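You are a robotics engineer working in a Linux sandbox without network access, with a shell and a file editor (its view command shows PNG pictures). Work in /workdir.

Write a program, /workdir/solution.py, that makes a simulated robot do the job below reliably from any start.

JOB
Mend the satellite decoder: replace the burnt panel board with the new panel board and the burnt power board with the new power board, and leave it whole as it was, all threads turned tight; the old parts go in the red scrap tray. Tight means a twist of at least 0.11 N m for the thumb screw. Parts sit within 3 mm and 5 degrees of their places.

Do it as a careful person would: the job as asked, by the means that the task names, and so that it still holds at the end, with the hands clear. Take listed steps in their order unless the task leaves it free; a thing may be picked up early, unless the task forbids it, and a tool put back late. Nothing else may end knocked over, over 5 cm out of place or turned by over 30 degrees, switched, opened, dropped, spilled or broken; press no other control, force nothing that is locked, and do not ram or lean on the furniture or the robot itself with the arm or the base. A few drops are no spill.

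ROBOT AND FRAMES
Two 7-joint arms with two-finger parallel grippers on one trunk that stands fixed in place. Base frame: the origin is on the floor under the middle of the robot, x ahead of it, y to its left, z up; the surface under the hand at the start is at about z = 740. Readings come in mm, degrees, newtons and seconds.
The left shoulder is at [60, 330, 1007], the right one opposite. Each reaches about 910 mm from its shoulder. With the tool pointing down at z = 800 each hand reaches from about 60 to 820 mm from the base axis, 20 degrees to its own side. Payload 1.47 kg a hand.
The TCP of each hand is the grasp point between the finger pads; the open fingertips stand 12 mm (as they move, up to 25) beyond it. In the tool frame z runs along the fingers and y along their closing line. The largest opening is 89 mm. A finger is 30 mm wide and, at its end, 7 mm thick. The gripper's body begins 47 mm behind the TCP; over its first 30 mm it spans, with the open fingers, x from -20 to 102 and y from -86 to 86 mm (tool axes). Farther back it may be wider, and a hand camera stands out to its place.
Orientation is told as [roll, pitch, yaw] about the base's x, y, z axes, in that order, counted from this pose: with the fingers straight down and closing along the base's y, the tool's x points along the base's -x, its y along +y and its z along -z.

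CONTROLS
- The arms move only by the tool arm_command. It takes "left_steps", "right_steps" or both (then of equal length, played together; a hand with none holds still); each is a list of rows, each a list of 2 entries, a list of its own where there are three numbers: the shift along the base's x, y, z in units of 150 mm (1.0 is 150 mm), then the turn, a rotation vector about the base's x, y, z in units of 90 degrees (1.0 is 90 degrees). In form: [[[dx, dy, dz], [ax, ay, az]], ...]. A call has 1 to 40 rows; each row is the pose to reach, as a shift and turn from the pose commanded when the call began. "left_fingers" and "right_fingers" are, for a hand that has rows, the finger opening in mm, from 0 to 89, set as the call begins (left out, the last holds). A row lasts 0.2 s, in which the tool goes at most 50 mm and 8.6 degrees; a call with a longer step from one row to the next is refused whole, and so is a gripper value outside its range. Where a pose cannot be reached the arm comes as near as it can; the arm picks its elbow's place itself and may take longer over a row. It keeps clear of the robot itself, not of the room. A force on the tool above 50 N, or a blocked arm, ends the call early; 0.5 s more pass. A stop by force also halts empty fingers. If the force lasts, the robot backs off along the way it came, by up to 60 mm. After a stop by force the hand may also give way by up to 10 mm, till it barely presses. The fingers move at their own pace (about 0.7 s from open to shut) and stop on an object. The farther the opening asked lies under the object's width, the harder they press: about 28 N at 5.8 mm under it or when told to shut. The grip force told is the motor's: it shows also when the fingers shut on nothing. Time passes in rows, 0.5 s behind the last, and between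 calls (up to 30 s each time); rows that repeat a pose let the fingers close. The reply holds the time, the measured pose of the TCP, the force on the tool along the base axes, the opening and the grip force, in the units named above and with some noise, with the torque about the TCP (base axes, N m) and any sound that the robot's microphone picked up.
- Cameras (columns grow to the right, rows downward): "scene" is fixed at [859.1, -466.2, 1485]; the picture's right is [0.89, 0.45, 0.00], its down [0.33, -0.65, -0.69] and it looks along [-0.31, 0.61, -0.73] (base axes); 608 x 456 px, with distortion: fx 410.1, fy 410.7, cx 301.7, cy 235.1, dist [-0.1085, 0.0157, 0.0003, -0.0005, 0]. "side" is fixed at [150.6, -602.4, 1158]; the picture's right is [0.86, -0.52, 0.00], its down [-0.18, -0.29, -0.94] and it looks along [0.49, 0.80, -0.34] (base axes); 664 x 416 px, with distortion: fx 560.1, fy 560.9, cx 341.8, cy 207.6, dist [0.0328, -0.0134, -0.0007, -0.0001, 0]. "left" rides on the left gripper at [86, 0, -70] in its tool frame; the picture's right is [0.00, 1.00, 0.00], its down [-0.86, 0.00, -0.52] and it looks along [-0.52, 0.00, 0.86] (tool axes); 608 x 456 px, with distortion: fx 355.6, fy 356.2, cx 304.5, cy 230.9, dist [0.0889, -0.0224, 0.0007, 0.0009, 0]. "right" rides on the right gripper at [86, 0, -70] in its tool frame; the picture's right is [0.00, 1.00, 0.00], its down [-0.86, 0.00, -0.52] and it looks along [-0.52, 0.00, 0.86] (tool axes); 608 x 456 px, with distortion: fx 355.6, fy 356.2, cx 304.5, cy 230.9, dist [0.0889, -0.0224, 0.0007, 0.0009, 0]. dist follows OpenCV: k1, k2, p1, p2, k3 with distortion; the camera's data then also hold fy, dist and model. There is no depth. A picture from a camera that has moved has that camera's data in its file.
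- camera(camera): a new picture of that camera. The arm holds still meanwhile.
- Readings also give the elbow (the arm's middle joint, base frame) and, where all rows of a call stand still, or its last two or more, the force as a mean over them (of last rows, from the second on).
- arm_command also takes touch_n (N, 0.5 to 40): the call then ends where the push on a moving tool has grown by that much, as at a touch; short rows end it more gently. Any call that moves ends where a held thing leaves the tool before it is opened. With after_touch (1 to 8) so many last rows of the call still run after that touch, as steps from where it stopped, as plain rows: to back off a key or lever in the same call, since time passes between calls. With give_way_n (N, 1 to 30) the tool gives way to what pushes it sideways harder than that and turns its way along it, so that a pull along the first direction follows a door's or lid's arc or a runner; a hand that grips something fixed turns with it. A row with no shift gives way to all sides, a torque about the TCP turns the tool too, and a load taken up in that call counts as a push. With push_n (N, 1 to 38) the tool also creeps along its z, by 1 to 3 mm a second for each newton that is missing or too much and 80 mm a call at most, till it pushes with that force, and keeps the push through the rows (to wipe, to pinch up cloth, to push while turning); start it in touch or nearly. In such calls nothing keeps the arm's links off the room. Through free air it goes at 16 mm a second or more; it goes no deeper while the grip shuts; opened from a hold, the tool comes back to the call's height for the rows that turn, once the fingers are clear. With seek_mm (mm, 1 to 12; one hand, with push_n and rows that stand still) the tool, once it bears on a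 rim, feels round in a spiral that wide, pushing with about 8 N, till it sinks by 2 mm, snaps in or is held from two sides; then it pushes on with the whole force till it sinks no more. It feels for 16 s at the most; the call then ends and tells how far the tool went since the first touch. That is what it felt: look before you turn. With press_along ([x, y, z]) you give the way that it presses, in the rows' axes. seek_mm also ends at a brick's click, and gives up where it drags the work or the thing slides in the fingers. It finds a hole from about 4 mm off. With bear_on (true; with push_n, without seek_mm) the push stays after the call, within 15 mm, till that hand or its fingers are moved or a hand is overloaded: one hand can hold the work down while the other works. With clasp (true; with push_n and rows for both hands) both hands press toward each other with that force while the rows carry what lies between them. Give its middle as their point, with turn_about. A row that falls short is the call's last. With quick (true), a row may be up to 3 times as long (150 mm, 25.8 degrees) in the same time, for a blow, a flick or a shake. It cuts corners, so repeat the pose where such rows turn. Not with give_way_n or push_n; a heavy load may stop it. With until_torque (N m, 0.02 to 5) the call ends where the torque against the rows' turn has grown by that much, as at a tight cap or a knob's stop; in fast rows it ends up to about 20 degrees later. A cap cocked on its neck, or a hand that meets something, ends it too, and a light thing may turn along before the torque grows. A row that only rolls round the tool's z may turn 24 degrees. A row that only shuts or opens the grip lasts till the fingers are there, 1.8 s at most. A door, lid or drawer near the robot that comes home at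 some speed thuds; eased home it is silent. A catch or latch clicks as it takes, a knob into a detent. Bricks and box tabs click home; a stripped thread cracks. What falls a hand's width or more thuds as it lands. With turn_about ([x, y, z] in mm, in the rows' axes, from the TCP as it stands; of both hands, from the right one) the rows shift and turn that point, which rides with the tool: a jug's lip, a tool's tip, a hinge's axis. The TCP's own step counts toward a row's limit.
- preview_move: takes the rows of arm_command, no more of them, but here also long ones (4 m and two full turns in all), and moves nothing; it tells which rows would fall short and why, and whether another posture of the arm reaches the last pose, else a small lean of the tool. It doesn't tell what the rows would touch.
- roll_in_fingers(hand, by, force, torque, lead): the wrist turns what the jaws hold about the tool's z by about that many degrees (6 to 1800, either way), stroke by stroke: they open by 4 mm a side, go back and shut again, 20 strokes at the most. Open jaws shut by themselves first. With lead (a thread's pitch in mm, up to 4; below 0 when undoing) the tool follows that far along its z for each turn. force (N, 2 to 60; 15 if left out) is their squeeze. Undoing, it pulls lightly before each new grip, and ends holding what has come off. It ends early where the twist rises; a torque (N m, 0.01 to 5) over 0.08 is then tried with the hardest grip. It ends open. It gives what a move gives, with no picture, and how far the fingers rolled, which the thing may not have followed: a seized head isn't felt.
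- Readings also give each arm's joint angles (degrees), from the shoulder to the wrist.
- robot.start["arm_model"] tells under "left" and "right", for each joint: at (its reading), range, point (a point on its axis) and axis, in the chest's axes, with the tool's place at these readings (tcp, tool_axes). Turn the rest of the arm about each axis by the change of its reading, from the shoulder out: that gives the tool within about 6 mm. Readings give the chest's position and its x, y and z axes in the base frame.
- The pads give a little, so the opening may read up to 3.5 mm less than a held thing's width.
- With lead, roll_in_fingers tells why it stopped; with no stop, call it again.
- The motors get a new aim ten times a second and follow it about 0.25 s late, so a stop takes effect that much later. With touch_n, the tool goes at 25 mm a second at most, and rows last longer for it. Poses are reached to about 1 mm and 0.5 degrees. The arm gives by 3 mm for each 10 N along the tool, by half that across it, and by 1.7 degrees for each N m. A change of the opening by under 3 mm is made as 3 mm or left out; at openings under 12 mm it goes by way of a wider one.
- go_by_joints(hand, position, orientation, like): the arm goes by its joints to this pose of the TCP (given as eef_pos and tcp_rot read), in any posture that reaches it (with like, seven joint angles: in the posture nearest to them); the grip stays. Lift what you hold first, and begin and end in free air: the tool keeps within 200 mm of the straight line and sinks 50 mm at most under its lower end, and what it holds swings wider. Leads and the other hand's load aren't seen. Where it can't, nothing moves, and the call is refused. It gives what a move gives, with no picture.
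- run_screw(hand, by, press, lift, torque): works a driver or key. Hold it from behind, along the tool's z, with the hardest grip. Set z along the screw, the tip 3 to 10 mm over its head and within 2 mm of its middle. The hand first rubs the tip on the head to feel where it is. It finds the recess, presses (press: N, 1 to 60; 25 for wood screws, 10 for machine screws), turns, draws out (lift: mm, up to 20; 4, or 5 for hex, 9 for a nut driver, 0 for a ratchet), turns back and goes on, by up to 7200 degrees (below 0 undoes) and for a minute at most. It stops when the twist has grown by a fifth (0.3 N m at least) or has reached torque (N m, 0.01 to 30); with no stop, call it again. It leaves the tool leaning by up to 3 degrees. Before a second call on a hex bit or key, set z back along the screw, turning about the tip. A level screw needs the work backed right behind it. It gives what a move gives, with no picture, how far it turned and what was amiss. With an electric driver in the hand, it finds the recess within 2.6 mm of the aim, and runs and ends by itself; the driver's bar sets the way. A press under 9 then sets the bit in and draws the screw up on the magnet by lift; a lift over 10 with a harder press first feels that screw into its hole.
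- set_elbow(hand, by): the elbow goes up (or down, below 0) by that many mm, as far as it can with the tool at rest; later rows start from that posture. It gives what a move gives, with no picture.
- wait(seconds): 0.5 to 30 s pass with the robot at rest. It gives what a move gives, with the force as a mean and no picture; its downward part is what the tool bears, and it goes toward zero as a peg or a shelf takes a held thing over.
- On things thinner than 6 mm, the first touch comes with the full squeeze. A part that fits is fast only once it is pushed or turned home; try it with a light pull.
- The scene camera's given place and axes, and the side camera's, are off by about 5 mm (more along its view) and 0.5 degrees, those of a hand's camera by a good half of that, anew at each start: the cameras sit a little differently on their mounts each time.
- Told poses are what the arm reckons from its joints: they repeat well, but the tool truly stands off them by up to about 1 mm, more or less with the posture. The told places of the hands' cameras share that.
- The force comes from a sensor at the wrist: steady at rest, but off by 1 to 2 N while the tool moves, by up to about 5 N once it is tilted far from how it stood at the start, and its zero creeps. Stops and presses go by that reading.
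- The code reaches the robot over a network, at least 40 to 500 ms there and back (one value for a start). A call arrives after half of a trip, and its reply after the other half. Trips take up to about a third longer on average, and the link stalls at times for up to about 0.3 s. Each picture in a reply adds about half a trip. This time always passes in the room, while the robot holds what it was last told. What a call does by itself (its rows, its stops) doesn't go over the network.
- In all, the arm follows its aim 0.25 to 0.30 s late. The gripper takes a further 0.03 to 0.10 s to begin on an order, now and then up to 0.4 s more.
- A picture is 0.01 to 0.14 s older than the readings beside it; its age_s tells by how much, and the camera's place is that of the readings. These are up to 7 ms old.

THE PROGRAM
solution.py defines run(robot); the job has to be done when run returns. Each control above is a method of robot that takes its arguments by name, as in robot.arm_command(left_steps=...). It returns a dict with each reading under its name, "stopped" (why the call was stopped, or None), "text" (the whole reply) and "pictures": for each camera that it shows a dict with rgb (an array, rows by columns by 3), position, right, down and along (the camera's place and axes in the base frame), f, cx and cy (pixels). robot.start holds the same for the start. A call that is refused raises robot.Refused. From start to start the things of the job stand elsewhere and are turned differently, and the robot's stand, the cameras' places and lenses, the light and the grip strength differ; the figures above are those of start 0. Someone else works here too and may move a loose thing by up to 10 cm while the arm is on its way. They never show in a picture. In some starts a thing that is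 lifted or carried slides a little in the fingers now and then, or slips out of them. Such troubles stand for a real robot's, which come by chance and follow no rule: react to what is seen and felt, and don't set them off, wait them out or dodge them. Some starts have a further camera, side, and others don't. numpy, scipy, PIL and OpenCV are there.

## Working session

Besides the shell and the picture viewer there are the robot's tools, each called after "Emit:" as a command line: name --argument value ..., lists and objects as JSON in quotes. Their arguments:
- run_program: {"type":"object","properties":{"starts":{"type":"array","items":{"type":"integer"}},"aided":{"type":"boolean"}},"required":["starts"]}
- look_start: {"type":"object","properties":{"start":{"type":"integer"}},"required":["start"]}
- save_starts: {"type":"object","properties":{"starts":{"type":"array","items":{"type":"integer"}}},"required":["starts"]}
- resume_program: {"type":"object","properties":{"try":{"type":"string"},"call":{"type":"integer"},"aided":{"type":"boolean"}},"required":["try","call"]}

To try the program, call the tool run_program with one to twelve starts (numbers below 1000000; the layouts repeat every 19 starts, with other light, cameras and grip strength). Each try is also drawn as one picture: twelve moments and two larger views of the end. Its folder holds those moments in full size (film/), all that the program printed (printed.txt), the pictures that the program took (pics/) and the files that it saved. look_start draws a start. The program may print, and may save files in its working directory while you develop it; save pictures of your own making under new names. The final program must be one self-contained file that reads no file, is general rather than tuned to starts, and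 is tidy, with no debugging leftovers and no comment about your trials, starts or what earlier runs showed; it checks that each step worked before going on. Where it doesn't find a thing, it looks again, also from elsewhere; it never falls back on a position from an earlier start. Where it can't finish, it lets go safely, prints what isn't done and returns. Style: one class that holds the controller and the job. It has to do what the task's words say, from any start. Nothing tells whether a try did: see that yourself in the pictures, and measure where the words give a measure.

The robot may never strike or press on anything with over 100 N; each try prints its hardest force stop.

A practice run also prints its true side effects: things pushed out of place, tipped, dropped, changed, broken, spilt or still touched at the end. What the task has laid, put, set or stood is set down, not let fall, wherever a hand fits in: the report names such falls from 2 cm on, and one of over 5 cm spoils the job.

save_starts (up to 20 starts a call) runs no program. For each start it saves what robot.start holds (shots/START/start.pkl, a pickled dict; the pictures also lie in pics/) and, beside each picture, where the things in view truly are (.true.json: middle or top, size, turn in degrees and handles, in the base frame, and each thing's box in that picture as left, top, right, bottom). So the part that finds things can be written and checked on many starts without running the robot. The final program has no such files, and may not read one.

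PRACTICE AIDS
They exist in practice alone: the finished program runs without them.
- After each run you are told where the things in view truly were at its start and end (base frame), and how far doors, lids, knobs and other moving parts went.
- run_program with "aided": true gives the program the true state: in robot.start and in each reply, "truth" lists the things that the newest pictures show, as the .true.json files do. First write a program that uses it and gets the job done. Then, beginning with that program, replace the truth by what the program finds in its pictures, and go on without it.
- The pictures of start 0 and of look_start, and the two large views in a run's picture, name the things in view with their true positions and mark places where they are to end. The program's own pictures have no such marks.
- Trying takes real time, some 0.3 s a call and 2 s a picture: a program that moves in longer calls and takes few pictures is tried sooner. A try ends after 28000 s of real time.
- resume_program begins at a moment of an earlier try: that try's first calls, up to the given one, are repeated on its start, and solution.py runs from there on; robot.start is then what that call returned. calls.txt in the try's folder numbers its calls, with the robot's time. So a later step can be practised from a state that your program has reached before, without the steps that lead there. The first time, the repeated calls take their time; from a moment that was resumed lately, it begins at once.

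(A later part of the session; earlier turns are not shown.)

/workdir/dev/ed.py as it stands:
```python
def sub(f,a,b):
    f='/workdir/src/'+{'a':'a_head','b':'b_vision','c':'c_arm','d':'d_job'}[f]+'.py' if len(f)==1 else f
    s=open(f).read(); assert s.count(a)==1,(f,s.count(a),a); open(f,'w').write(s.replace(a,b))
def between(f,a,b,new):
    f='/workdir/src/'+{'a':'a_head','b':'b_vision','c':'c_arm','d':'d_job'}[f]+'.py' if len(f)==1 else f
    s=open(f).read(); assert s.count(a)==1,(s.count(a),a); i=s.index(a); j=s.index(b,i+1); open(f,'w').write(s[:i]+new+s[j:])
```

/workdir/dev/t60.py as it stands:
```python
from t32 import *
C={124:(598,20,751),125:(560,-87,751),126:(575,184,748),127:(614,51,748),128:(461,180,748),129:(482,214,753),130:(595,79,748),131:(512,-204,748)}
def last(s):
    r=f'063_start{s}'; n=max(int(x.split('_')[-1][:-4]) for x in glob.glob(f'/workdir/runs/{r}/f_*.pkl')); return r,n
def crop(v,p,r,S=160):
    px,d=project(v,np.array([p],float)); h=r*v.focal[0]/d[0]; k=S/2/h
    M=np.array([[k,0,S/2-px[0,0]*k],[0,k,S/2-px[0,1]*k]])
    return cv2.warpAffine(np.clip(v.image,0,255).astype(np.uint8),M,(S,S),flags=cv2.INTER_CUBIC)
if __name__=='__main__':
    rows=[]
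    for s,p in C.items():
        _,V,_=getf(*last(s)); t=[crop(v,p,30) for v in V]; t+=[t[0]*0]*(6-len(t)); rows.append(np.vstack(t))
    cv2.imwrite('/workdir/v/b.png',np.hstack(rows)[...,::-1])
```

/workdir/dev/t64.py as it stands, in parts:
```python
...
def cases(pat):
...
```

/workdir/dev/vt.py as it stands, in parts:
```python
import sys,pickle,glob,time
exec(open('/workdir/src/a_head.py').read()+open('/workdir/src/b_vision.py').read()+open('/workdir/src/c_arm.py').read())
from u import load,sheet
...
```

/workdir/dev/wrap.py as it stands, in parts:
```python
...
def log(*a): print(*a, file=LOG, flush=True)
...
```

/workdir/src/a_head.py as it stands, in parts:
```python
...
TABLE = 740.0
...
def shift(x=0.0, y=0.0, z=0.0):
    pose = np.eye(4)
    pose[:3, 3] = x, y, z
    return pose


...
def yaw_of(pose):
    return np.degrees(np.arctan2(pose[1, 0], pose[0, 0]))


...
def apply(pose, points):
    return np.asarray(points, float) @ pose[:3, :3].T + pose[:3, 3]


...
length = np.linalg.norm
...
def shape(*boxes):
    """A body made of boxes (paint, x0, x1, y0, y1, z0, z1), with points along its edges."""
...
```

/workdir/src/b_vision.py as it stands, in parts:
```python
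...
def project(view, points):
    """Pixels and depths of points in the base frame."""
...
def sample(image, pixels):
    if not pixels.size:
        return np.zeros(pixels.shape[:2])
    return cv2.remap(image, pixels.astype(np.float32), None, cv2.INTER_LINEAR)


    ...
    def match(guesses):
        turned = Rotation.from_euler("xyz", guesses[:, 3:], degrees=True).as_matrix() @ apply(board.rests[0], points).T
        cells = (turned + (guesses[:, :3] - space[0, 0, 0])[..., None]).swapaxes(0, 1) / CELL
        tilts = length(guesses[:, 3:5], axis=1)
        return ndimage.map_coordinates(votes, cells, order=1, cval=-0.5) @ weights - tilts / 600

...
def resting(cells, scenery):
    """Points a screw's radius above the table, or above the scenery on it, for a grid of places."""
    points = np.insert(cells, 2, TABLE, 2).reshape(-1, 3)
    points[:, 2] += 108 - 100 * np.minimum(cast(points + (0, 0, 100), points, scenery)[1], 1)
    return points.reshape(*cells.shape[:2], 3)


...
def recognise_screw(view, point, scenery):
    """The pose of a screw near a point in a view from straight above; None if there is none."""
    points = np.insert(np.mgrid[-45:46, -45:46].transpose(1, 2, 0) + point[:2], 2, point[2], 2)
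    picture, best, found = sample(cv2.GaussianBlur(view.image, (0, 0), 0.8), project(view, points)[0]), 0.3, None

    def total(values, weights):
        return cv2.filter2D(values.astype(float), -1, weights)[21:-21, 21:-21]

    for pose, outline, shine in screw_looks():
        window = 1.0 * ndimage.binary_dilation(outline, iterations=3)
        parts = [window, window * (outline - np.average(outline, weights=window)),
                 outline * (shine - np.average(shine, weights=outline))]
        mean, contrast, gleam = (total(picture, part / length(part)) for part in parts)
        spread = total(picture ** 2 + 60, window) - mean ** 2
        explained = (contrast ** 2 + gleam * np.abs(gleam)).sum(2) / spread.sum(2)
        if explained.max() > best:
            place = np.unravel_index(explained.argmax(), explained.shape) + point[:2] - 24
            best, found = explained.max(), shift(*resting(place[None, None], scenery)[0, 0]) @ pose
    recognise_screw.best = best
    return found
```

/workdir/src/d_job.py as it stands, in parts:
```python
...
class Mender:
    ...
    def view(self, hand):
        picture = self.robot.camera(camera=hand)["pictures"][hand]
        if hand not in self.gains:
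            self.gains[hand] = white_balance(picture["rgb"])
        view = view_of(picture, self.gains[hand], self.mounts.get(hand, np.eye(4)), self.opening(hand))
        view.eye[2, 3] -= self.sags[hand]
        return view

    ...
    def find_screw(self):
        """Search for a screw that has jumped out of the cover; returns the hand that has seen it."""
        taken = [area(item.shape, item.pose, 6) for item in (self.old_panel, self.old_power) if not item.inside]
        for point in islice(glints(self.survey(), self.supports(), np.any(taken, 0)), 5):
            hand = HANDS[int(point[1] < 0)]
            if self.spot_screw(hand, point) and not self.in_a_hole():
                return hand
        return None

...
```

```bash
cd /workdir && sed -n 48,252p src/b_vision.py
```

```text
def view_of(picture, gains, mount, opening):
    eye = shift(*picture["position"])
    eye[:3, :3] = Rotation.from_matrix(np.c_[picture["right"], picture["down"], picture["along"]]).as_matrix()
    view = SimpleNamespace(image=(picture["rgb"] * gains).astype(np.float32), eye=eye @ mount, slack=FIXED,
                           focal=np.array([picture["f"], picture.get("fy", picture["f"])]),
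                           centre=np.array([picture["cx"], picture["cy"]]), dist=picture.get("dist", np.zeros(5)))
    clear = np.ones(view.image.shape[:2], np.uint8)
    for corners in gripper(opening).corners[1:]:
        pixels = project(view, apply(eye @ inverse(CAMERA), corners))[0]
        cv2.fillConvexPoly(clear, cv2.convexHull(pixels.astype(np.int32)), 0)
    view.open = cv2.erode(clear, np.ones((9, 9))).astype(np.float32)
    return view


def project(view, points):
    """Pixels and depths of points in the base frame."""
    local = apply(inverse(view.eye), points)
    depth = np.maximum(local[..., 2], 1.0)
    x, y = local[..., 0] / depth, local[..., 1] / depth
    k1, k2, p1, p2, k3 = view.dist
    r = np.minimum(x * x + y * y, 1.5)
    gain = 1 + r * (k1 + r * (k2 + r * k3))
    bent = np.stack([x * gain + 2 * p1 * x * y + p2 * (r + 2 * x * x),
                     y * gain + p1 * (r + 2 * y * y) + 2 * p2 * x * y], -1)
    return np.clip(bent * view.focal + view.centre, -9999, 9999), depth


def sample(image, pixels):
    if not pixels.size:
        return np.zeros(pixels.shape[:2])
    return cv2.remap(image, pixels.astype(np.float32), None, cv2.INTER_LINEAR)


def cast(origin, targets, things):
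    """The paint that each ray meets first, and where (1 is at its target)."""
    ahead, _, up = (targets - origin).T
    on_the_table = origin[..., 0] + ahead * (origin[..., 2] - TABLE) / np.maximum(-up, 1e-6) > TABLE_EDGE
    nearest, paint = np.full(len(targets), np.inf), np.where(on_the_table, PAINT["table"], PAINT["any"])
    for thing in things:
        back = inverse(thing.pose)
        start = apply(back, origin)[..., None, :]
        way = apply(back, targets)[:, None] - start + 1e-9
        a, b = (thing.shape.low - start) / way, (thing.shape.high - start) / way
        enter, leave = np.minimum(a, b).max(2), np.maximum(a, b).min(2)
        enter[(enter > leave) | (enter < 0)] = np.inf
        closer = enter.min(1) < nearest
        nearest[closer] = enter.min(1)[closer]
        paint[closer] = thing.shape.paint[enter.argmin(1)][closer]
    return paint, nearest


def blocked(body, pose, things):
    """How likely a body that comes down to about this pose is held up by one of the things, from 0 to 1."""
    shares = np.array(list(product(np.linspace(0, 1, 12), np.linspace(0, 1, 4), (0, 1))))[:, None]
    points = apply(pose, body.low + shares * (body.high - body.low)).reshape(-1, 3)
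    misses = np.array(list(product((-1.2, 0, 1.2), (-1.2, 0, 1.2), [0])))
    points = (points[points[:, 2] < TABLE + 62] + misses[:, None]).reshape(-1, 3)
    depths = 100 - 100 * cast(points + (0, 0, 100), points, things)[1].reshape(len(misses), -1)
    return np.clip((depths.max(1, initial=0) - 1) / 5, 0, 1).mean()


def outline(view, thing, things):
    """Points of a thing's edges at which the view shows one paint next to another."""
    eye = view.eye[:3, 3]
    points = apply(thing.pose, thing.shape.points)
    ways = thing.shape.ways @ thing.pose[:3, :3].T
    pixels, depth = project(view, points)
    keep = sample(view.open, pixels[None])[0] > 0.99
    slant = length(np.cross(ways, unit(points - eye)), axis=1)
    keep &= (slant > 0.25) & (slant * thing.shape.sizes * view.focal[0] / depth > 3.5)
    keep &= cast(eye, points, things)[1] > 1 - 0.3 / depth
    points, ways, depth = points[keep], ways[keep], depth[keep]
    across = unit(np.cross(ways, points - eye))
    step = across * (depth / view.focal[0])[:, None]
    far_a, a, b, far_b = (cast(eye, points + k * step, things)[0] for k in (1.5, 0.1, -0.1, -1.5))
    keep = (a != b) & (a == far_a) & (b == far_b) & (a != PAINT["any"]) & (b != PAINT["any"])
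    tone = np.array([np.log(colour) - np.log(colour).mean() + bright for colour, bright in PAINTS.values()])
    back = inverse(thing.pose)
    return SimpleNamespace(points=apply(back, points[keep]), ways=ways[keep] @ back[:3, :3].T,
                           across=across[keep] @ back[:3, :3].T, contrast=unit(tone[a[keep]] - tone[b[keep]]),
                           fine=(a[keep] == PAINT["slot"]) | (b[keep] == PAINT["slot"]),
                           dull=thing.shape.paint[0] == PAINT["brown"])


def edge_gaps(view, pose, edges, reach):
    """How many pixels each edge lies beside its place, how that changes per mm, and which were found."""
    points = apply(pose, edges.points)
    pixels, depth = project(view, points)
    slopes = np.stack([project(view, points + 0.01 * axis)[0] - pixels for axis in np.eye(3)], 1) / 0.01
    along = unit(np.einsum("ni,nij->nj", edges.ways @ pose[:3, :3].T, slopes) + 1e-9)
    normal = along[:, ::-1] * (1, -1)
    normal *= np.sign(np.einsum("ni,nij,nj->n", edges.across @ pose[:3, :3].T, slopes, normal))[:, None]
    span = np.maximum(reach * view.focal[0] / depth, 3.0)
    steps = np.linspace(-1.4, 1.4, 43)
    line = pixels[:, None] + steps[:, None] * (span[:, None] * normal)[:, None]
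    colours = sum(sample(view.image, line + k * along[:, None]) for k in (-2, -1, 0, 1, 2)) / 5
    if reach > 2 or edges.dull:
        colours = 100 * np.log(colours + 15)  # so that edges in shadow count as much as lit ones
    rise = 7.5 * ndimage.gaussian_filter1d(np.einsum("nsc,nc->ns", colours, edges.contrast), 3, order=1)
    rise *= sample(view.open, line) > 0.99
    before, here, after = rise[:, 5:-7], rise[:, 6:-6], rise[:, 7:-5]
    peaks = here * (here > before) * (here >= after) * (before != 0) * (after != 0)
    best = np.arange(len(points)), (peaks * (1 - 0.5 * steps[6:-6] ** 2)).argmax(1)
    between = 0.5 * (after[best] - before[best]) / np.maximum(2 * here[best] - before[best] - after[best], 1e-6)
    gaps = (steps[6:-6][best[1]] + np.clip(between, -1, 1) * (steps[1] - steps[0])) * span
    found = (peaks[best] > 2.5) & (~edges.fine | (reach < 3))
    return gaps, np.einsum("nij,nj->ni", slopes, normal), found, span


def leverage(frame, points, slopes):
    """Pixels per mm and per degree when the points move with a frame, along and about its axes."""
    slopes = slopes @ frame[:3, :3]
    return np.hstack([slopes, np.radians(np.cross(apply(inverse(frame), points), slopes))])


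def model(body, pose, slack=FIXED, axes=np.eye(4)):
    return SimpleNamespace(shape=body, pose=pose, slack=slack, axes=axes_of(axes), score=0.0)


def fit(views, things, reaches=REACHES[1:], mount_slack=FIXED):
    """Move things and cameras, each within its slack, till the things' edges lie on the pictures'.

    Sets pose and score (the share of its edges that was found) of each thing and returns the
    correction of the mount that all the views have in common.
    """
    movers = [*things, *views]
    slack = np.concatenate([mover.slack for mover in movers] + [np.broadcast_to(mount_slack, 6)])
    moved, mount, edges = np.zeros(len(slack)), np.eye(4), {}
    for stage, reach in enumerate(reaches):
        rows, gaps, spans = [np.zeros((0, len(slack)))], [[]], [[]]
        hits = [[] for _ in things]
        frames = [shift(*thing.pose[:3, 3]) @ thing.axes for thing in things]
        for (v, view), (t, thing) in product(enumerate(views, len(things)), enumerate(things)):
            if thing.slack is FIXED:
                continue
            if stage % 3 == 0:
                edges[v, t] = outline(view, thing, things)
            if not len(edges[v, t].points):
                continue
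            gap, slopes, found, span = edge_gaps(view, thing.pose, edges[v, t], reach)
            hits[t] += list((found * np.where(np.abs(gap) < 0.4 * span, 1, 0.5))[~edges[v, t].fine])
            points = apply(thing.pose, edges[v, t].points[found])
            row = np.zeros((len(points), len(slack)))
            row[:, 6 * t:6 * t + 6] = leverage(frames[t], points, slopes[found])
            row[:, 6 * v:6 * v + 6] = row[:, -6:] = -leverage(view.eye, points, slopes[found])
            rows.append(row)
            gaps.append(gap[found])
            spans.append(span[found])
        rows, gaps, spans = np.vstack(rows), np.concatenate(gaps), np.concatenate(spans)
        change = np.zeros(len(slack))
        for width in (1, 0.5, 0.25, 0.15, 0.12):
            weighted = rows.T / (1 + ((gaps - rows @ change) / (width * spans)) ** 2) ** 2
            change = np.linalg.solve(weighted @ rows + np.diag(slack ** -2.0), weighted @ gaps - moved / slack ** 2)
        moved += change
        steps = [shift(*part[:3]) @ turn(*part[3:]) for part in change.reshape(-1, 6)]
        mount = mount @ steps[-1]
        for thing, frame, step, hit in zip(things, frames, steps, hits):
            thing.pose = frame @ step @ inverse(frame) @ thing.pose
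            thing.score = sum(hit) / max(len(hit), 16)
        for view, step in zip(views, steps[len(things):]):
            view.eye = view.eye @ steps[-1] @ step
    return mount


def by_its_slots(view, pose):
    """The pose of the cover, moved by whole slots till all the slots of its vent lie on dark lines."""
    pixels = project(view, apply(pose, [(x, 0, 59) for x in range(-75, 76, 3)]))[0]
    light = np.log(sample(view.image, pixels[None])[0].sum(1) + 15)
    dark = np.minimum(light[:-1:2], light[2::2]) - light[1::2]
    return pose @ shift(6 * np.convolve(np.clip(dark, 0, 0.1), np.ones(15), "valid").argmax() - 30)


# ---------------------------------------------------------------- finding

CELL = 3
SHINY = ("white", "steel")  # the paint that a screw shows on the cover, and elsewhere
CELLS = np.mgrid[150:880:CELL, -540:690:CELL].transpose(1, 2, 0).astype(float)


def painted(view, paint):
    """How surely each pixel of a view shows this paint, from 0 to 1."""
    red, green, blue = np.moveaxis(cv2.GaussianBlur(view.image, (0, 0), 1) + 2, 2, 0)
    warm, cool, light = np.log(red / green), np.log(blue / green), green / np.percentile(green, 80)
    if paint in SHINY:  # small things that are brighter than what they lie on; steel may be bluer instead
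        scale = view.focal[0] / (view.eye[2, 3] - TABLE)
        small, large = (cv2.getStructuringElement(cv2.MORPH_ELLIPSE, [int(size * scale) | 1] * 2) for size in (9, 30))
        brighter, bluer = (tone - cv2.morphologyEx(cv2.morphologyEx(tone, cv2.MORPH_CLOSE, small), cv2.MORPH_OPEN, large)
                           for tone in (np.log(blue), cool - warm))
        return np.clip(np.maximum(brighter, bluer * (paint == "steel")) / 0.15 - 0.5, 0, 1)
    masks = {"table": (np.abs(warm - 0.13) < 0.065) & (np.abs(cool + 0.37) < 0.11) & (light > 0.3),
             "grey": (np.abs(warm) < 0.1) & (np.abs(cool + 0.04) < 0.14) & (light < 1.1),
             "green": (warm < -0.25) & (cool < -0.25),
             "yellow": (np.abs(warm - 0.12) < 0.12) & (cool < -0.52),
             "blue": cool > 0.12,
             "red": warm > 0.55,
             "brown": (np.abs(warm - 0.24) < 0.21) & (warm - cool > 0.13) & (light < 0.62)}
    masks["mixed"] = ~masks["table"] & ~masks["red"]
    mask = masks[paint].astype(np.float32)
    if paint == "brown":  # only its specks of solder tell a burnt board from a shadow on the table
        specks = (blue > 1.2 * ndimage.grey_opening(blue, 7) + 6) & (cv2.blur(mask, (15, 15)) > 0.62)
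        mask = ndimage.grey_closing(mask, 9) * np.where(ndimage.distance_transform_edt(~specks) < 18, 1, 0.45)
    return mask
```

```bash
cd /workdir && cat dev/t66.py && cat dev/t64.py && cat dev/x8.py && python build.py final && cd dev && python t66.py '06[78]_*' | tail -80
```

```text
from t64 import *
seen=set(); R={}
for r,n,v,pt,sc,t in cases(sys.argv[1]):
    key=(r,tuple((pt/8).round()),t and t[4])
    if key in seen: continue
    seen.add(key); t0=time.time(); P=recognise_screw(v,pt,sc); dt=time.time()-t0
    R.setdefault((None if t is None else 30*round(t[4]/30),'cover' if pt[2]>780 else 'table'),[]).append(f"{recognise_screw.best:.2f}"+('-' if P is None else 'S' if P[2,0]>.5 else 'L'))
for k,v in R.items(): print(k,*sorted(v))
print(dt)
from t60 import *
import re,ast
def cases(pat):
  for d in sorted(glob.glob(f'/workdir/runs/{pat}')):
    r=d.split('/')[-1]; n=0; T=[]
    for l in open(d+'/log.txt'):
        m=re.match(r'(\d+) ',l)
        if m: n=int(m[1])
        if 'T thumb' in l: T=ast.literal_eval(l[l.index('['):])+T[:2]*0 if l.count('(')>1 else ast.literal_eval(l[l.index('['):])+T[:2]
        if l.startswith('   screw'):
            kind,V,(pt,sc,P)=pickle.loads(zlib.decompress(open(f'{d}/f_{n:03d}.pkl','rb').read())); v=V[0]; v.image=v.image.astype(np.float32); v.open=v.open.astype(np.float32)
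            t=min(T,key=lambda t:length(t[:3]-pt)); yield r,n,v,pt,sc,(t if length(t[:3]-pt)<25 else None)
if __name__=='__main__':
  tiles=[]; seen=set()
  for r,n,v,pt,sc,t in cases(sys.argv[1]):
    key=(r,tuple((pt/8).round()),t and t[4]) if not t or t[4]<175 else (r,180)
    if key in seen or not eval(sys.argv[2]): continue
    seen.add(key); sc[0].shape=shape(*COVER.boxes[:3], COVER.boxes[3]); P=recognise_screw(v,pt,sc)
    pts=np.insert(np.mgrid[-25:25:.25,-25:25:.25].transpose(1,2,0)+pt[:2],2,pt[2],2); px=project(v,pts)[0]
    im=np.clip(sample(v.image,px),0,255).astype(np.uint8); vo=(sample(painted(v,SHINY[int(pt[2]<780)]),px)*255).astype(np.uint8)[...,None].repeat(3,2)
    if P is not None:
        a,b=((apply(P,[(0,0,0),(16,0,0)])[:,:2]-pt[:2]+25)*4)[:,::-1].astype(int)
        cv2.circle(vo,tuple(map(int,a)),32,(255,0,0),1); cv2.line(vo,tuple(map(int,a)),tuple(map(int,b)),(255,0,0),1)
    cv2.putText(im,f'{r[-3:]}:{n} {t and t[4]} {recognise_screw.best:.2f}',(2,12),0,.45,(255,255,255)); tiles.append(np.hstack([im,vo]))
  while len(tiles)%3: tiles.append(tiles[0]*0)
  cv2.imwrite('/workdir/v/e.png',np.vstack([np.hstack(tiles[i:i+3]) for i in range(0,len(tiles),3)])[...,::-1])
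def lose(s):
    k=int(RNG.integers(2)); screw=HOLES[k]; s.lost=k; h='right'; s.strokes_left[screw]=8
    s.unscrew(h,screw); s.set_fingers(h,0); s.move(h,shift(z=25)@s.tool(h),pace=8)
    on=RNG.random()<0.35
    if on: p=apply(s.case.pose,(screw[0]*RNG.uniform(.7,.9),RNG.uniform(20,55),47+40))
    else: p=apply(s.case.pose,(screw[0]*RNG.uniform(1.3,2.2),RNG.uniform(0,130),55)) if RNG.random()<.6 else apply(s.case.pose,(screw[0]*RNG.uniform(.5,1.2),RNG.uniform(105,180),55))
    s.rise(h); t=shift(*p)@turn(z=RNG.uniform(0,360))@turn(y=25)@DOWN
    s.travel(h,at_least(HOVER,t)); s.feel(h,t,5,pace=10); s.set_fingers(h,40); s.robot.wait(seconds=3); s.rise(h); s.robot.wait(seconds=5)
    s.case.view=None
def _steps(s):
    S=Mender.steps(s); T=[('tighten thumb screw 1',lambda: s.tighten(HOLES[s.lost]))]
    if s.first: return T
    return S[:4]+([('lose',lambda: lose(s))]+T)*(LAST or 1)
Dev.steps=_steps
(0, 'cover') 0.94S 0.96S 0.97S 0.98S 0.98S 0.98S 0.98S 0.99S 0.99S 0.99S 0.99S 0.99S
(90, 'table') 0.35L 0.36L 0.39L 0.40L 0.42L 0.44L 0.45L 0.47L 0.47L 0.48L 0.48L 0.48L 0.50L 0.51L 0.51L 0.51L 0.52L 0.52L 0.53L 0.53L 0.53L 0.55L 0.55L 0.56L 0.56L 0.56L 0.59L 0.59L 0.60L 0.62L
(None, 'cover') 0.30- 0.30- 0.30- 0.30- 0.30- 0.30- 0.30- 0.30- 0.30- 0.30- 0.30- 0.30- 0.30- 0.30- 0.66L
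(180, 'table') 0.86S 0.91S 0.91S 0.91S 0.92S 0.92S 0.93S 0.95S 0.95S 0.95S
(90, 'cover') 0.66L 0.69L 0.70L 0.70L 0.70L 0.74L 0.76L 0.77L 0.78L 0.79L
(None, 'table') 0.30- 0.30L 0.32L 0.33L 0.33L 0.36L 0.38L 0.38L 0.38L 0.38L 0.39L 0.41L 0.41L 0.42L
0.8829989433288574
```

```bash
cd /workdir/dev && python t64.py '06[78]_*' 'pt[2]<780 and (t is None or t[4]<170)' && python -c "
import cv2
im=cv2.imread('/workdir/v/e.png'); print(im.shape)
# keep only the colour tiles
T=[im[r*200:(r+1)*200,c*400:c*400+200] for r in range(im.shape[0]//200) for c in range(3)]
import numpy as np
while len(T)%8: T.append(T[0]*0)
cv2.imwrite('/workdir/v/f.png',cv2.resize(np.vstack([np.hstack(T[i:i+8]) for i in range(0,len(T),8)]),None,fx=.8,fy=.8,interpolation=cv2.INTER_AREA))"
```

```text
(3000, 1200, 3)
```

View /workdir/v/f.png

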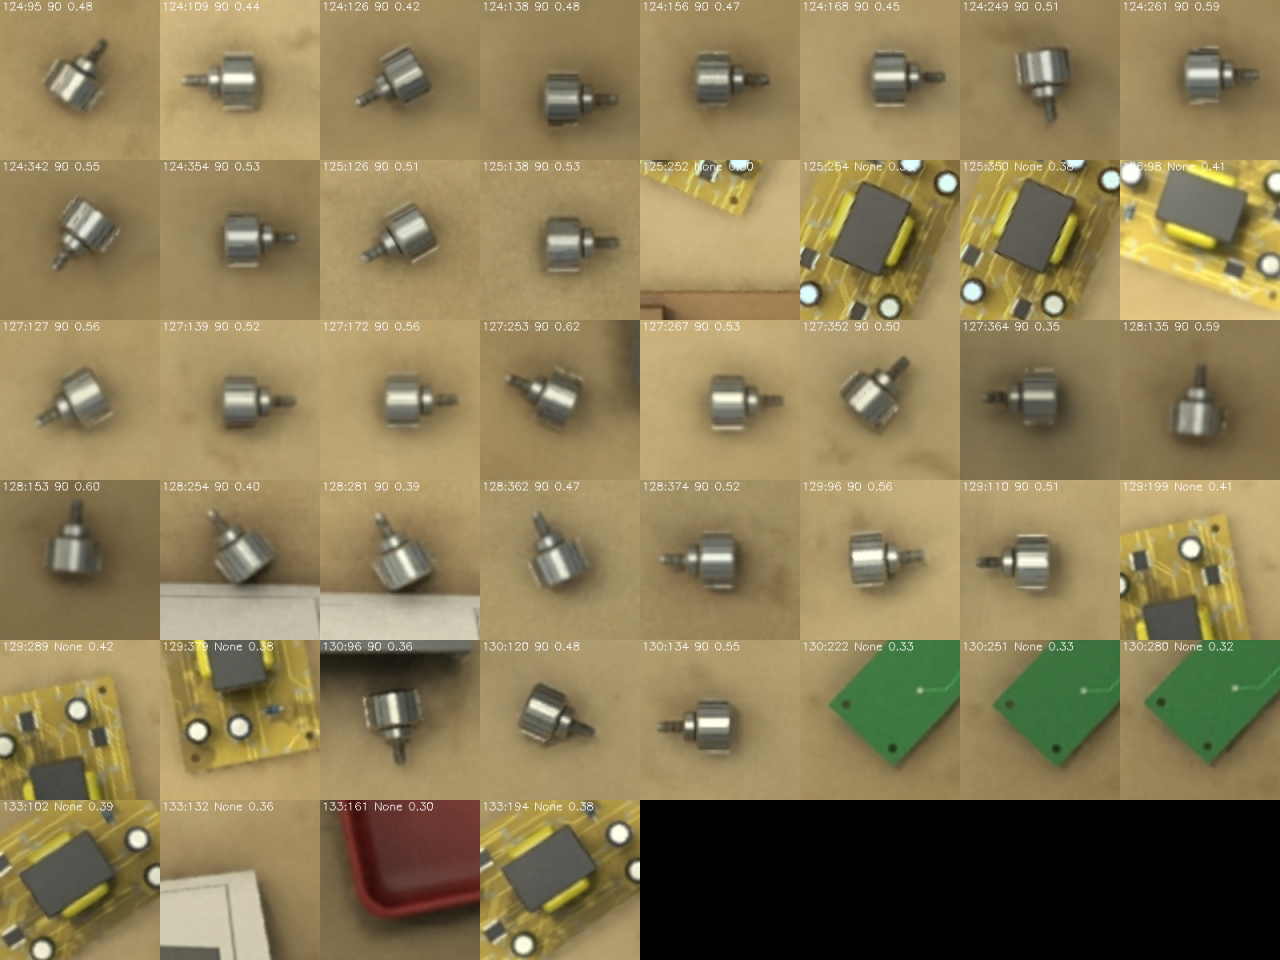

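```bash
cd /workdir && cat > /tmp/e.py <<'E'
from ed import *
sub('b','''    picture, best, found = sample(cv2.GaussianBlur(view.image, (0, 0), 0.8), project(view, points)[0]), 0.3, None
''','''    red, green, blue = sample(cv2.GaussianBlur(view.image, (0, 0), 0.8), project(view, points)[0]).T + 5
    picture, best, found = np.array([green, KC * np.log(blue / red)]).T, 0.3, None
''')
sub('b','''CELL = 3
''','''CELL = 3
KC = 300
''')
E
PYTHONPATH=$PYTHONPATH:/workdir/dev python /tmp/e.py && for k in 200 400; do sed -i "s/^KC = .*/KC = $k/" src/b_vision.py; python build.py final; (cd dev; echo K $k; python t66.py '06[78]_*'); done
```

```text
K 200
(0, 'cover') 0.91S 0.94S 0.95S 0.96S 0.96S 0.97S 0.97S 0.97S 0.97S 0.97S 0.98S 0.98S
(90, 'table') 0.39L 0.50L 0.51L 0.57L 0.59L 0.59L 0.61L 0.61L 0.62L 0.63L 0.63L 0.64L 0.65L 0.65L 0.66L 0.66L 0.67L 0.67L 0.67L 0.67L 0.67L 0.68L 0.69L 0.69L 0.69L 0.70L 0.73L 0.74L 0.74L 0.75L
(None, 'cover') 0.32L 0.36L 0.38L 0.38L 0.39L 0.41L 0.42L 0.42L 0.43L 0.43L 0.43L 0.43L 0.44L 0.45L 0.61L
(180, 'table') 0.86S 0.91S 0.91S 0.91S 0.92S 0.92S 0.93S 0.94S 0.94S 0.94S
(90, 'cover') 0.48L 0.51L 0.53L 0.67L 0.67L 0.68L 0.72L 0.72L 0.73L 0.73L
(None, 'table') 0.30- 0.35S 0.36L 0.36L 0.36L 0.36L 0.46L 0.47L 0.47L 0.48L 0.48L 0.48L 0.49L 0.50L
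0.7285141944885254
K 400
(0, 'cover') 0.91S 0.92S 0.95S 0.95S 0.96S 0.96S 0.96S 0.96S 0.97S 0.97S 0.98S 0.99S
(90, 'table') 0.60L 0.62L 0.64L 0.72L 0.73L 0.75L 0.76L 0.76L 0.77L 0.77L 0.77L 0.77L 0.78L 0.79L 0.79L 0.79L 0.80L 0.80L 0.80L 0.80L 0.80L 0.81L 0.81L 0.82L 0.82L 0.82L 0.83L 0.84L 0.84L 0.86L
(None, 'cover') 0.41L 0.42L 0.45L 0.46L 0.46L 0.46L 0.46L 0.47L 0.47L 0.47L 0.47L 0.47L 0.47L 0.47L 0.58L
(180, 'table') 0.91S 0.93S 0.94S 0.94S 0.94S 0.94S 0.96S 0.96S 0.96S 0.96S
(90, 'cover') 0.39S 0.40S 0.48L 0.63L 0.63L 0.66L 0.67L 0.69L 0.70L 0.70L
(None, 'table') 0.37S 0.38L 0.38L 0.39L 0.39L 0.40L 0.49L 0.50L 0.50L 0.50L 0.51L 0.51L 0.51L 0.52L
0.8465113639831543
```

```bash
cd /workdir && cat > /tmp/e.py <<'E'
from ed import *
sub('b','''    picture, best, found = np.array([green, KC * np.log(blue / red)]).T, 0.3, None
''','''    hue = 450 * np.log(blue / red) * (point[2] < TABLE + 40)  # the cover is as grey as steel
    picture, best, found = np.array([green, hue]).T, 0.54, None
''')
sub('b','''KC = 400
''','')
sub('d','''for item in (self.old_panel, self.old_power) if not item.inside]''','''for item in self.parts[4:] if not item.inside]''')
E
PYTHONPATH=$PYTHONPATH:/workdir/dev python /tmp/e.py && python build.py final; (cd dev; python t66.py '06[78]_*'); ls runs/064_start133/state* runs/064_start136/state* runs/051_start103/state* runs/060_start118/state* | awk -F/ '{a[$2]=a[$2]" "$3} END{for(k in a) print k,a[k]}' | sed 's/state_//g; s/.pkl//g'; grep -n 'tighten thumb screw 1' runs/064_start133/log.txt | head -3; cat dev/wrap.py
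```

```text
(0, 'cover') 0.91S 0.95S 0.96S 0.96S 0.96S 0.97S 0.97S 0.97S 0.97S 0.97S 0.98S 0.98S
(90, 'table') 0.63L 0.63L 0.66L 0.75L 0.75L 0.77L 0.78L 0.78L 0.79L 0.79L 0.79L 0.79L 0.79L 0.80L 0.81L 0.81L 0.82L 0.82L 0.82L 0.82L 0.82L 0.82L 0.82S 0.84L 0.84L 0.84L 0.84L 0.85L 0.86L 0.87L
(None, 'cover') 0.54- 0.54- 0.54- 0.54- 0.54- 0.54- 0.54- 0.54- 0.54- 0.54- 0.54- 0.54- 0.54- 0.54- 0.63L
(180, 'table') 0.92S 0.94S 0.94S 0.94S 0.94S 0.95S 0.96S 0.96S 0.96S 0.97S
(90, 'cover') 0.65L 0.67L 0.68L 0.68L 0.68L 0.70L 0.73L 0.73L 0.74L 0.75L
(None, 'table') 0.54- 0.54- 0.54- 0.54- 0.54- 0.54- 0.54- 0.54- 0.54- 0.54- 0.54- 0.54- 0.54- 0.54-
0.7797307968139648
060_start118  0 104 124 145 182 210 229 251 281 292 304 317 330 343 356 369 37 382 395 408 421 51 9
064_start133  0 104 134 154 175 215 243 260 282 317 328 341 354 367 37 380 393 406 419 432 445 458 51 9
064_start136  0 103 123 144 159 201 229 249 271 301 312 325 338 351 364 37 377 390 403 416 429 442 51 9
051_start103  0 115 136 181 209 226 270 301 32 321 332 345 358 371 384 397 41 410 423 436 449 462 9 95
568:===== tighten thumb screw 1 317
583:===== tighten thumb screw 1 328
601:===== tighten thumb screw 1 341


# ======================= development wrapper =======================
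import pickle, time, sys, base64, zlib, traceback
np.set_printoptions(precision=1, suppress=True, linewidth=200)
LOG = open("log.txt", "w")
def log(*a): print(*a, file=LOG, flush=True)
def desc(P): return f"{P[:3,3]} yaw {yaw_of(P):.1f} tilt {turn_of(turn(z=-yaw_of(P))@P)[:2]}"
def stack():
    f = sys._getframe(2); n = []
    while f and f.f_code.co_name != 'attempt':
        if f.f_code.co_name not in ('command', 'follow'): n.append(f.f_code.co_name)
        f = f.f_back
    return '>'.join(n[::-1][-3:])
class Spy:
    def __init__(s, r): s.r = r; s.start = r.start; s.Refused = r.Refused; s.n = FIRST; s.truth = {}
    mender = None; busy = False
    def drop(s, a):
        h = 'left' if 'left_steps' in a else 'right'; rows = a[h + '_steps']; item = s.mender.held.get(h); f = sys._getframe(); names = []
        while f: names.append(f.f_code.co_name); f = f.f_back
        if s.busy or item is None or len(rows) < 7 or 'clear_hands' in names or not {'carry', 'slide_cover'} & set(names): return False
        key = next((k for k in DROPS if k.replace('_', ' ') in item.name and DROPS[k] > 0), None)
        if key is None or RNG.random() > (0.15 if 'hand_over' in names else 0.45 if key == "cover" else 0.7 if key == "link_plug" else 0.45): return False
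        DROPS[key] -= 1; k = int(RNG.integers(1, len(rows))); s.busy = True
        if 'seat' in names and key != 'cover': k = max(k, int(RNG.integers(1, len(rows))))
        s.arm_command(**{h + '_steps': rows[:k]}); z = [[[0, 0, 0], [0, 0, 0]]]
        s.arm_command(**{h + '_steps': z * 3, h + '_fingers': item.grip.width + 10})
        s.arm_command(**{h + '_steps': [[[0, 0, 0.2], [0, 0, 0]]] * 2})
        s.dropped = s.arm_command(**{h + '_steps': z, h + '_fingers': item.grip.shut}); s.busy = False
        log('DROP', s.n, item.name, k, len(rows)); return True
    def __getattr__(s, name):
        def call(**a):
            if name == 'arm_command' and s.drop(a): return s.dropped
            try: o = getattr(s.r, name)(**a)
            except s.Refused as e: s.n += 1; log(s.n, stack(), 'REFUSED', e); raise
            s.n += 1
            if name == 'camera': log(s.n, 'pic', a['camera'])
            else:
                h = a.get('hand') or ('left' if 'left_steps' in a else 'right')
                extra = [l for l in o['text'].split('\n') if not l.startswith(('left_', 'right_', 'chest', 'clock', 'left joints', 'right joints', 'stopped', 'stops so'))]
                st = (o['stopped'] or '').replace('the force on the tool changed by as much as was asked', 'TOUCH')
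                log(s.n, f"t{o['clock']:.0f}", stack(), h[0], *o[h+'_eef_pos'], '|', *np.round(o[h+'_tcp_rot']).astype(int), 'F', *o[h+'_wrist_force'], 'Tz', o[h+'_wrist_torque'][2], 'w', o[h+'_grip_width'], round(o[h+'_grasp_force']), 'q', round(o[h+'_joint angles'][2]), round(o[h+'_joint angles'][6]), 'TOUCH' if 'TOUCH' in st else st[:200], *extra)
            t = o.get('truth') or []
            seen = {}
            for x in (t['things'] if isinstance(t, dict) else t):
                if x.get('centre'): seen.setdefault(x['name'], []).append((*x['centre'], x.get('yaw'), x.get('tilt')))
            for k, v in seen.items():
                if not set(v) <= s.truth.get(k, set()): log('      T', k, v); s.truth[k] = set(v)
            return o
        return call
def keep(kind, views, things):
    vs = [SimpleNamespace(**{**vars(v), 'image': np.clip(v.image, 0, 255).astype(np.uint8), 'open': v.open > .5}) for v in views]
    open(f'f_{SPY.n:03d}.pkl', 'wb').write(zlib.compress(pickle.dumps((kind, vs, things)), 1))
_fit, _recognise = fit, recognise
def fit(views, things, *a):
    before = [t.pose.copy() for t in things]; eyes = [v.eye.copy() for v in views]
    m = _fit(views, things, *a); who = sys._getframe(1).f_code.co_name
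    if 'recognise' not in who:
        for t, b in zip(things, before):
            t.before = b
            if t.slack is not FIXED: d = inverse(b) @ t.pose; log('   fit', who, f'{t.score:.2f}', desc(t.pose), 'moved', d[:3, 3], turn_of(d))
        for v, e in zip(views, eyes): v.before = e
        if who == 'calibrate': log('   mount', m[:3, 3], turn_of(m) * 10)
        if who == 'measure': log('   rel', desc(inverse(things[1].pose) @ things[0].pose))
        keep(who, views, things)
    return m
_fallen, _plug = recognise_fallen, recognise_plug
def recognise_plug(*a): return recognise(*a, f=_plug)
def recognise_fallen(*a): return recognise(*a, f=_fallen)
def recognise(views, item, poses, *a, f=_recognise):
    t0 = time.process_time(); t = f(views, item, poses, *a); view = views[0]; t.starts = poses; t.scenery = a[0]
    log('   recognise', item.name, len(views), f'{time.process_time()-t0:.0f}s', t and (f'{t.score:.2f} {speckle(view, item, t.pose):.2f} ' + desc(t.pose)))
    keep(item.name, views, [t] if t else []); return t
_screw, _glints = recognise_screw, glints
def recognise_screw(view, point, scenery):
    P = _screw(view, point, scenery); log('   screw', point, round(recognise_screw.best, 2), None if P is None else (P[:3,3], round(yaw_of(P)), round(P[2,0]))); keep('screw', [view], (point, scenery, P)); return P
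def glints(views, scenery, elsewhere):
    G = list(_glints(views, scenery, elsewhere)); log('   glints', *G[:6]); keep('glints', views, (scenery, elsewhere)); return G
class Stop(Exception): pass
class Dev(Mender):
    first = troubles = 0
    def steps(s): return super().steps()[s.first:LAST]
    def attempt(s, name, *a):
        names = [x[0] for x in Mender.steps(s)]
        if name in names[:-1]:
            st = {k: v for k, v in vars(s).items() if k != 'robot'}; st['first'] = names.index(name); st['troubles'] = 0
            open(f'state_{SPY.n}.pkl', 'wb').write(zlib.compress(pickle.dumps(st), 1))
        log('=====', name, SPY.n)
        def action(*b):
            try: a[0](*b)
            except Exception as e: log('!!!!!', SPY.n, repr(e)); raise
        try: action(*a[1:]); ok = True
        except (RuntimeError, ValueError, s.robot.Refused): ok = False
        s.troubles += not ok
        if s.troubles > TROUBLES: raise Stop
        return ok
def run(robot):
    global SPY
    SPY = Spy(robot)
    if STATE:
        m = Dev.__new__(Dev); vars(m).update(pickle.loads(zlib.decompress(base64.b64decode(STATE)))); m.robot = SPY
        fresh = Mender.__new__(Mender); arm_of_ = globals()['arm_of']; globals()['arm_of'] = lambda *a: None; Mender.__init__(fresh, SPY)
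        for k, v in vars(fresh).items(): vars(m).setdefault(k, v)
        for old, new in zip(m.parts, fresh.parts):
            for k, v in vars(new).items():
                if k not in vars(old) or k not in ("pose", "view", "inside", "grip", "in_hand") and not (k == 'shape' and old is m.case): setattr(old, k, v)
    else: m = Dev(SPY)
    SPY.mender = m; globals()['RNG'] = np.random.default_rng(int(abs(sum(robot.start['right_joint angles']) * 10 + sum(robot.start['left_eef_pos']) * 70)) + SEED)
    try: m.mend()
    except Stop: print('stopped')
    except Exception: log(traceback.format_exc()); print(traceback.format_exc()[-120:])
    print('clock', m.reading['clock'], 'calls', SPY.n)
```

```bash
cd /workdir/dev && python - <<'E'
from t64 import *
for r,n,v,pt,sc,t in cases('06[78]_*'):
    if t and 60<t[4]<120 and pt[2]<780:
        P=recognise_screw(v,pt,sc)
        if P is not None: print(r,n,round(recognise_screw.best,2),'S' if P[2,0]>.5 else 'L',np.round(apply(P,(5,0,0))[:2]-t[:2],1),round(yaw_of(P)),t[3:])
E
```

```text
067_start124 95 0.79 L [ 0.9 -0.1] 145 (-125.0, 90)
067_start124 109 0.79 L [-0.6  2. ] -85 (0.0, 90)
068_start124 126 0.82 L [-1.5  0.7] -60 (29.0, 90)
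068_start124 138 0.82 S [ 0. -5.] 0 (179.0, 90)
068_start124 156 0.8 L [-0.6 -1. ] 85 (179.0, 90)
068_start124 168 0.77 L [ 0.4 -1. ] 85 (-180.0, 90)
068_start124 249 0.84 L [-0.   0.4] 5 (-84.0, 90)
068_start124 261 0.85 L [-0.6 -1. ] 85 (0.0, 90)
068_start124 342 0.82 L [-1.9 -0.9] -35 (-128.0, 90)
068_start124 354 0.82 L [ 0.6 -0. ] 95 (0.0, 90)
068_start125 126 0.84 L [-0.5  0.7] -60 (30.0, 90)
068_start125 138 0.81 L [ 1.6 -1. ] 95 (-180.0, 90)
068_start127 127 0.82 L [ 0.5 -0.3] -60 (29.0, 90)
068_start127 139 0.79 L [ 0.4 -1. ] 85 (-180.0, 90)
068_start127 160 0.8 L [ 0. -1.] 90 (-180.0, 90)
068_start127 172 0.81 L [-0.4 -1. ] 95 (-180.0, 90)
068_start127 253 0.84 L [0.3 0.3] -110 (-22.0, 90)
068_start127 267 0.78 L [ 0.6 -1. ] 95 (180.0, 90)
068_start127 352 0.75 L [-1.2 -0.2] 130 (-134.0, 90)
068_start127 364 0.79 L [-2.  2.] -90 (0.0, 90)
068_start128 135 0.86 L [ 1.  -0.6] 175 (85.0, 90)
068_start128 153 0.87 L [ 1.  -0.6] 175 (85.0, 90)
068_start128 165 0.85 L [ 1.4 -1. ] 85 (0.0, 90)
068_start128 254 0.63 L [3.3 6.8] 75 (128.0, 90)
068_start128 281 0.66 L [4.3 5.8] 75 (118.0, 90)
068_start128 308 0.78 S [3. 3.] 0 (118.0, 90)
068_start128 335 0.8 S [3. 3.] 0 (118.0, 90)
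068_start128 362 0.82 L [-0.5  0.9] -155 (115.0, 90)
068_start128 374 0.84 L [-1.6  1. ] -85 (-180.0, 90)
068_start128 501 0.84 L [ 0.4 -0. ] 85 (0.0, 90)
068_start129 96 0.82 L [-1. -1.] 90 (4.0, 90)
068_start129 110 0.78 L [-0.6  1. ] -85 (-179.0, 90)
068_start130 96 0.63 L [-7.7 -5.7] -110 (98.0, 90)
068_start130 120 0.75 L [-0.9 -2.5] 65 (156.0, 90)
068_start130 134 0.79 L [-0.6  0. ] -85 (1.0, 90)
```

```bash
cd /workdir && cat > /tmp/e.py <<'E'
from ed import *
sub('b','''    hue = 450 * np.log(blue / red) * (point[2] < TABLE + 40)  # the cover is as grey as steel
    picture, best, found = np.array([green, hue]).T, 0.54, None
''','''    hue = blue if point[2] > TABLE + 40 else 400 * np.log(blue / red)  # the cover is as grey as steel
    picture, best, found = np.array([red, green, hue]).T, 0.3, None
''')
sub('b','''        explained = (contrast ** 2 + gleam * np.abs(gleam)).sum(2) / spread.sum(2)
''','''        explained = np.mean((contrast ** 2 + gleam * np.abs(gleam)) / spread, 2)
''')
E
PYTHONPATH=$PYTHONPATH:/workdir/dev python /tmp/e.py && python build.py final; cd dev; cat > t67.py <<'E'
from t64 import *
R={}
for r,n,v,pt,sc,t in cases(sys.argv[1]):
    P=recognise_screw(v,pt,sc); s=f'{recognise_screw.best:.2f}'
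    if t and P is not None:
        lying=45<t[4]<135; err=length(apply(P,(5,0,0))[:2]-t[:2])
        if lying!=(P[2,0]<.5) or err>3: s+=f'[BAD {r[-3:]}:{n} {err:.0f}]'
    R.setdefault((None if t is None else 30*round(t[4]/30),'cover' if pt[2]>780 else 'table'),[]).append(s)
for k,v in R.items(): print(k,*sorted(set(v)))
E
python t67.py '06[78]_*'
```

```text
(0, 'cover') 0.90 0.92 0.93 0.94 0.95 0.96 0.97 0.98 0.99 1.00
(90, 'table') 0.37 0.40[BAD 128:254 4] 0.41[BAD 128:281 4] 0.47[BAD 128:308 4] 0.48 0.51 0.54 0.55 0.57 0.58 0.58[BAD 124:342 3] 0.59 0.59[BAD 130:120 4] 0.60 0.62 0.63 0.64 0.67
(None, 'cover') 0.30 0.33 0.34 0.36 0.56 0.63 0.64 0.66 0.67 0.69
(180, 'table') 0.85 0.91 0.93 0.94
(90, 'cover') 0.64 0.65 0.66 0.67 0.69 0.70 0.71 0.72 0.73 0.74 0.75 0.76 0.77 0.78 0.79
(None, 'table') 0.30 0.36 0.39 0.42 0.43 0.44 0.45 0.46
```

```bash
cd /workdir && cat > /tmp/e.py <<'E'
from ed import *
between('b','''    picture, best, found = np.array([red, green, hue]).T, 0.3, None''','''    def total(''','''    picture, matches = np.array([red, green, hue]).T, []

''')
s=open('/workdir/src/b_vision.py').read()
i=s.index("        explained = np.mean((contrast")
s=s[:i]+'''        explained = (contrast ** 2 + gleam * np.abs(gleam)) / spread
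        cell = np.unravel_index(explained.mean(2).argmax(), explained.shape[:2])
        matches.append((explained[cell], cell + point[:2] - 24, pose))
    explained, place, pose = max(matches, key=lambda match: match[0].mean())
    recognise_screw.best = explained.max()
    return shift(*resting(place[None, None], scenery)[0, 0]) @ pose if explained.max() > 0.3 else None
'''
open('/workdir/src/b_vision.py','w').write(s)
E
PYTHONPATH=$PYTHONPATH:/workdir/dev python /tmp/e.py && tail -28 src/b_vision.py && python build.py final; cd dev; python t67.py '06[78]_*'
```

```text
        x, y = np.moveaxis(cells @ turn(z=yaw)[:2, :2], 2, 0)
        radius = np.interp(x, (-6.2, -5.2, 5.2, 6.2, 9, 10, tip, tip + 1), (0, 8.3, 8.3, 4.5, 4.5, 2, 2, 0)) + 1e-6
        outline = np.clip(np.minimum(radius - np.abs(y) + 0.5, radius), 0, 1)
        yield turn(z=yaw), outline, np.exp(-(2 * y / radius) ** 2) * np.interp(x, (5, 6.2, 8, 11), (1, 0.3, 0.9, 0.2))


def recognise_screw(view, point, scenery):
    """The pose of a screw near a point in a view from straight above; None if there is none."""
    points = np.insert(np.mgrid[-45:46, -45:46].transpose(1, 2, 0) + point[:2], 2, point[2], 2)
    red, green, blue = sample(cv2.GaussianBlur(view.image, (0, 0), 0.8), project(view, points)[0]).T + 5
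    hue = blue if point[2] > TABLE + 40 else 400 * np.log(blue / red)  # the cover is as grey as steel
    picture, matches = np.array([red, green, hue]).T, []

    def total(values, weights):
        return cv2.filter2D(values.astype(float), -1, weights)[21:-21, 21:-21]

    for pose, outline, shine in screw_looks():
        window = 1.0 * ndimage.binary_dilation(outline, iterations=3)
        parts = [window, window * (outline - np.average(outline, weights=window)),
                 outline * (shine - np.average(shine, weights=outline))]
        mean, contrast, gleam = (total(picture, part / length(part)) for part in parts)
        spread = total(picture ** 2 + 60, window) - mean ** 2
        explained = (contrast ** 2 + gleam * np.abs(gleam)) / spread
        cell = np.unravel_index(explained.mean(2).argmax(), explained.shape[:2])
        matches.append((explained[cell], cell + point[:2] - 24, pose))
    explained, place, pose = max(matches, key=lambda match: match[0].mean())
    recognise_screw.best = explained.max()
    return shift(*resting(place[None, None], scenery)[0, 0]) @ pose if explained.max() > 0.3 else None
(0, 'cover') 0.92 0.93 0.94 0.95 0.96 0.97 0.98 0.99 1.00
(90, 'table') 0.57 0.67[BAD 128:254 4] 0.69[BAD 128:281 4] 0.77 0.79 0.80 0.81[BAD 124:342 3] 0.82 0.83 0.85 0.85[BAD 128:308 4] 0.85[BAD 130:120 4] 0.86 0.87 0.88 0.89 0.90
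(None, 'cover') 0.21 0.22 0.23 0.25 0.26 0.27 0.28 0.29 0.30 0.31 0.33 0.34 0.35 0.36 0.37 0.38 0.39 0.42 0.57 0.63 0.65 0.67 0.68 0.69
(180, 'table') 0.91 0.94 0.95 0.96 0.97
(90, 'cover') 0.67 0.68 0.70 0.71 0.72 0.73 0.74 0.75 0.76 0.77 0.78 0.79
(None, 'table') 0.27 0.31 0.32 0.33 0.36 0.37 0.38 0.40 0.43 0.47 0.48 0.49 0.50 0.51 0.52
```

```bash
cd /workdir && sed -i 's/if explained.max() > 0.3 else None/if explained.max() > 0.54 else None/' src/b_vision.py && python build.py dev resume=064_start133:317 troubles=8
```

```text
(no output)
```

Emit:
resume_program --try "064_start133" --call 317 --aided true

```text
start 133: the program ran to its end; ended at 1132 s after 182 calls; force stops 0; side effects: none; picture: runs/069_start133/film.png
truly, at the start (base frame, mm): decoder base middle [670.0, 196.0, 763.0], turned -86.0 degrees; new power board middle [433.0, 212.0, 752.0], turned 124.0 degrees; new panel board middle [549.0, 444.0, 744.0], turned 152.0 degrees; vented cover middle [670.0, 196.0, 774.0], turned -86.0 degrees; thumb screw middle [721.0, 297.0, 789.0], turned -86.0 degrees; thumb screw middle [733.0, 101.0, 789.0], turned -86.0 degrees; red scrap tray top [653.0, -124.0, 744.0], turned -168.0 degrees; scrap tray middle [653.0, -124.0, 754.0], turned -168.0 degrees; decoder leaflet middle [901.0, 85.0, 873.0], turned -83.0 degrees
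truly, at the end (base frame, mm): decoder base middle [669.0, 196.0, 763.0], turned -86.0 degrees; new power board middle [683.0, 252.0, 766.0], turned -86.0 degrees; new panel board middle [619.0, 192.0, 765.0], turned -86.0 degrees; vented cover middle [670.0, 197.0, 774.0], turned -86.0 degrees; thumb screw middle [721.0, 298.0, 789.0], turned 36.0 degrees; thumb screw middle [733.0, 102.0, 789.0], turned -154.0 degrees; burnt panel board middle [643.0, -178.0, 748.0], turned 11.0 degrees; burnt power board middle [604.0, -134.0, 756.0], turned -169.0 degrees; red scrap tray top [653.0, -124.0, 744.0], turned -168.0 degrees
The decoder is mended.
clock 1131.8 calls 499
```

```bash
cd /workdir && grep -E '!!!!!|=====|   screw' runs/069_start133/log.txt | cut -c1-170; python build.py dev resume=064_start136:301 troubles=8
```

```text
===== tighten thumb screw 1 317
   screw [487.   76.  801.6] 0.33 None
   screw [588.  87. 748.] 0.95 (array([587.,  88., 746.]), 0, 1)
!!!!! 338 RuntimeError('the screw has to be laid down and gripped anew')
===== draw the hands clear 338
===== tighten thumb screw 1 345
   screw [486.7  76.6 801. ] 0.37 None
   screw [435. 255. 748.] 0.83 (array([434., 251., 748.]), 65, 0)
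   screw [459.  306.  749.3] 0.85 (array([459., 305., 748.]), -90, 0)
===== tighten thumb screw 2 409
   screw [ 487.  -119.4  800.5] 0.37 None
   screw [ 663. -108.  751.] 0.85 (array([ 657., -106.,  751.]), 15, 0)
   screw [ 500.  -250.   749.3] 0.85 (array([ 501., -250.,  748.]), 85, 0)
===== put the decoder back where it stood 472
===== draw the hands clear 496
```

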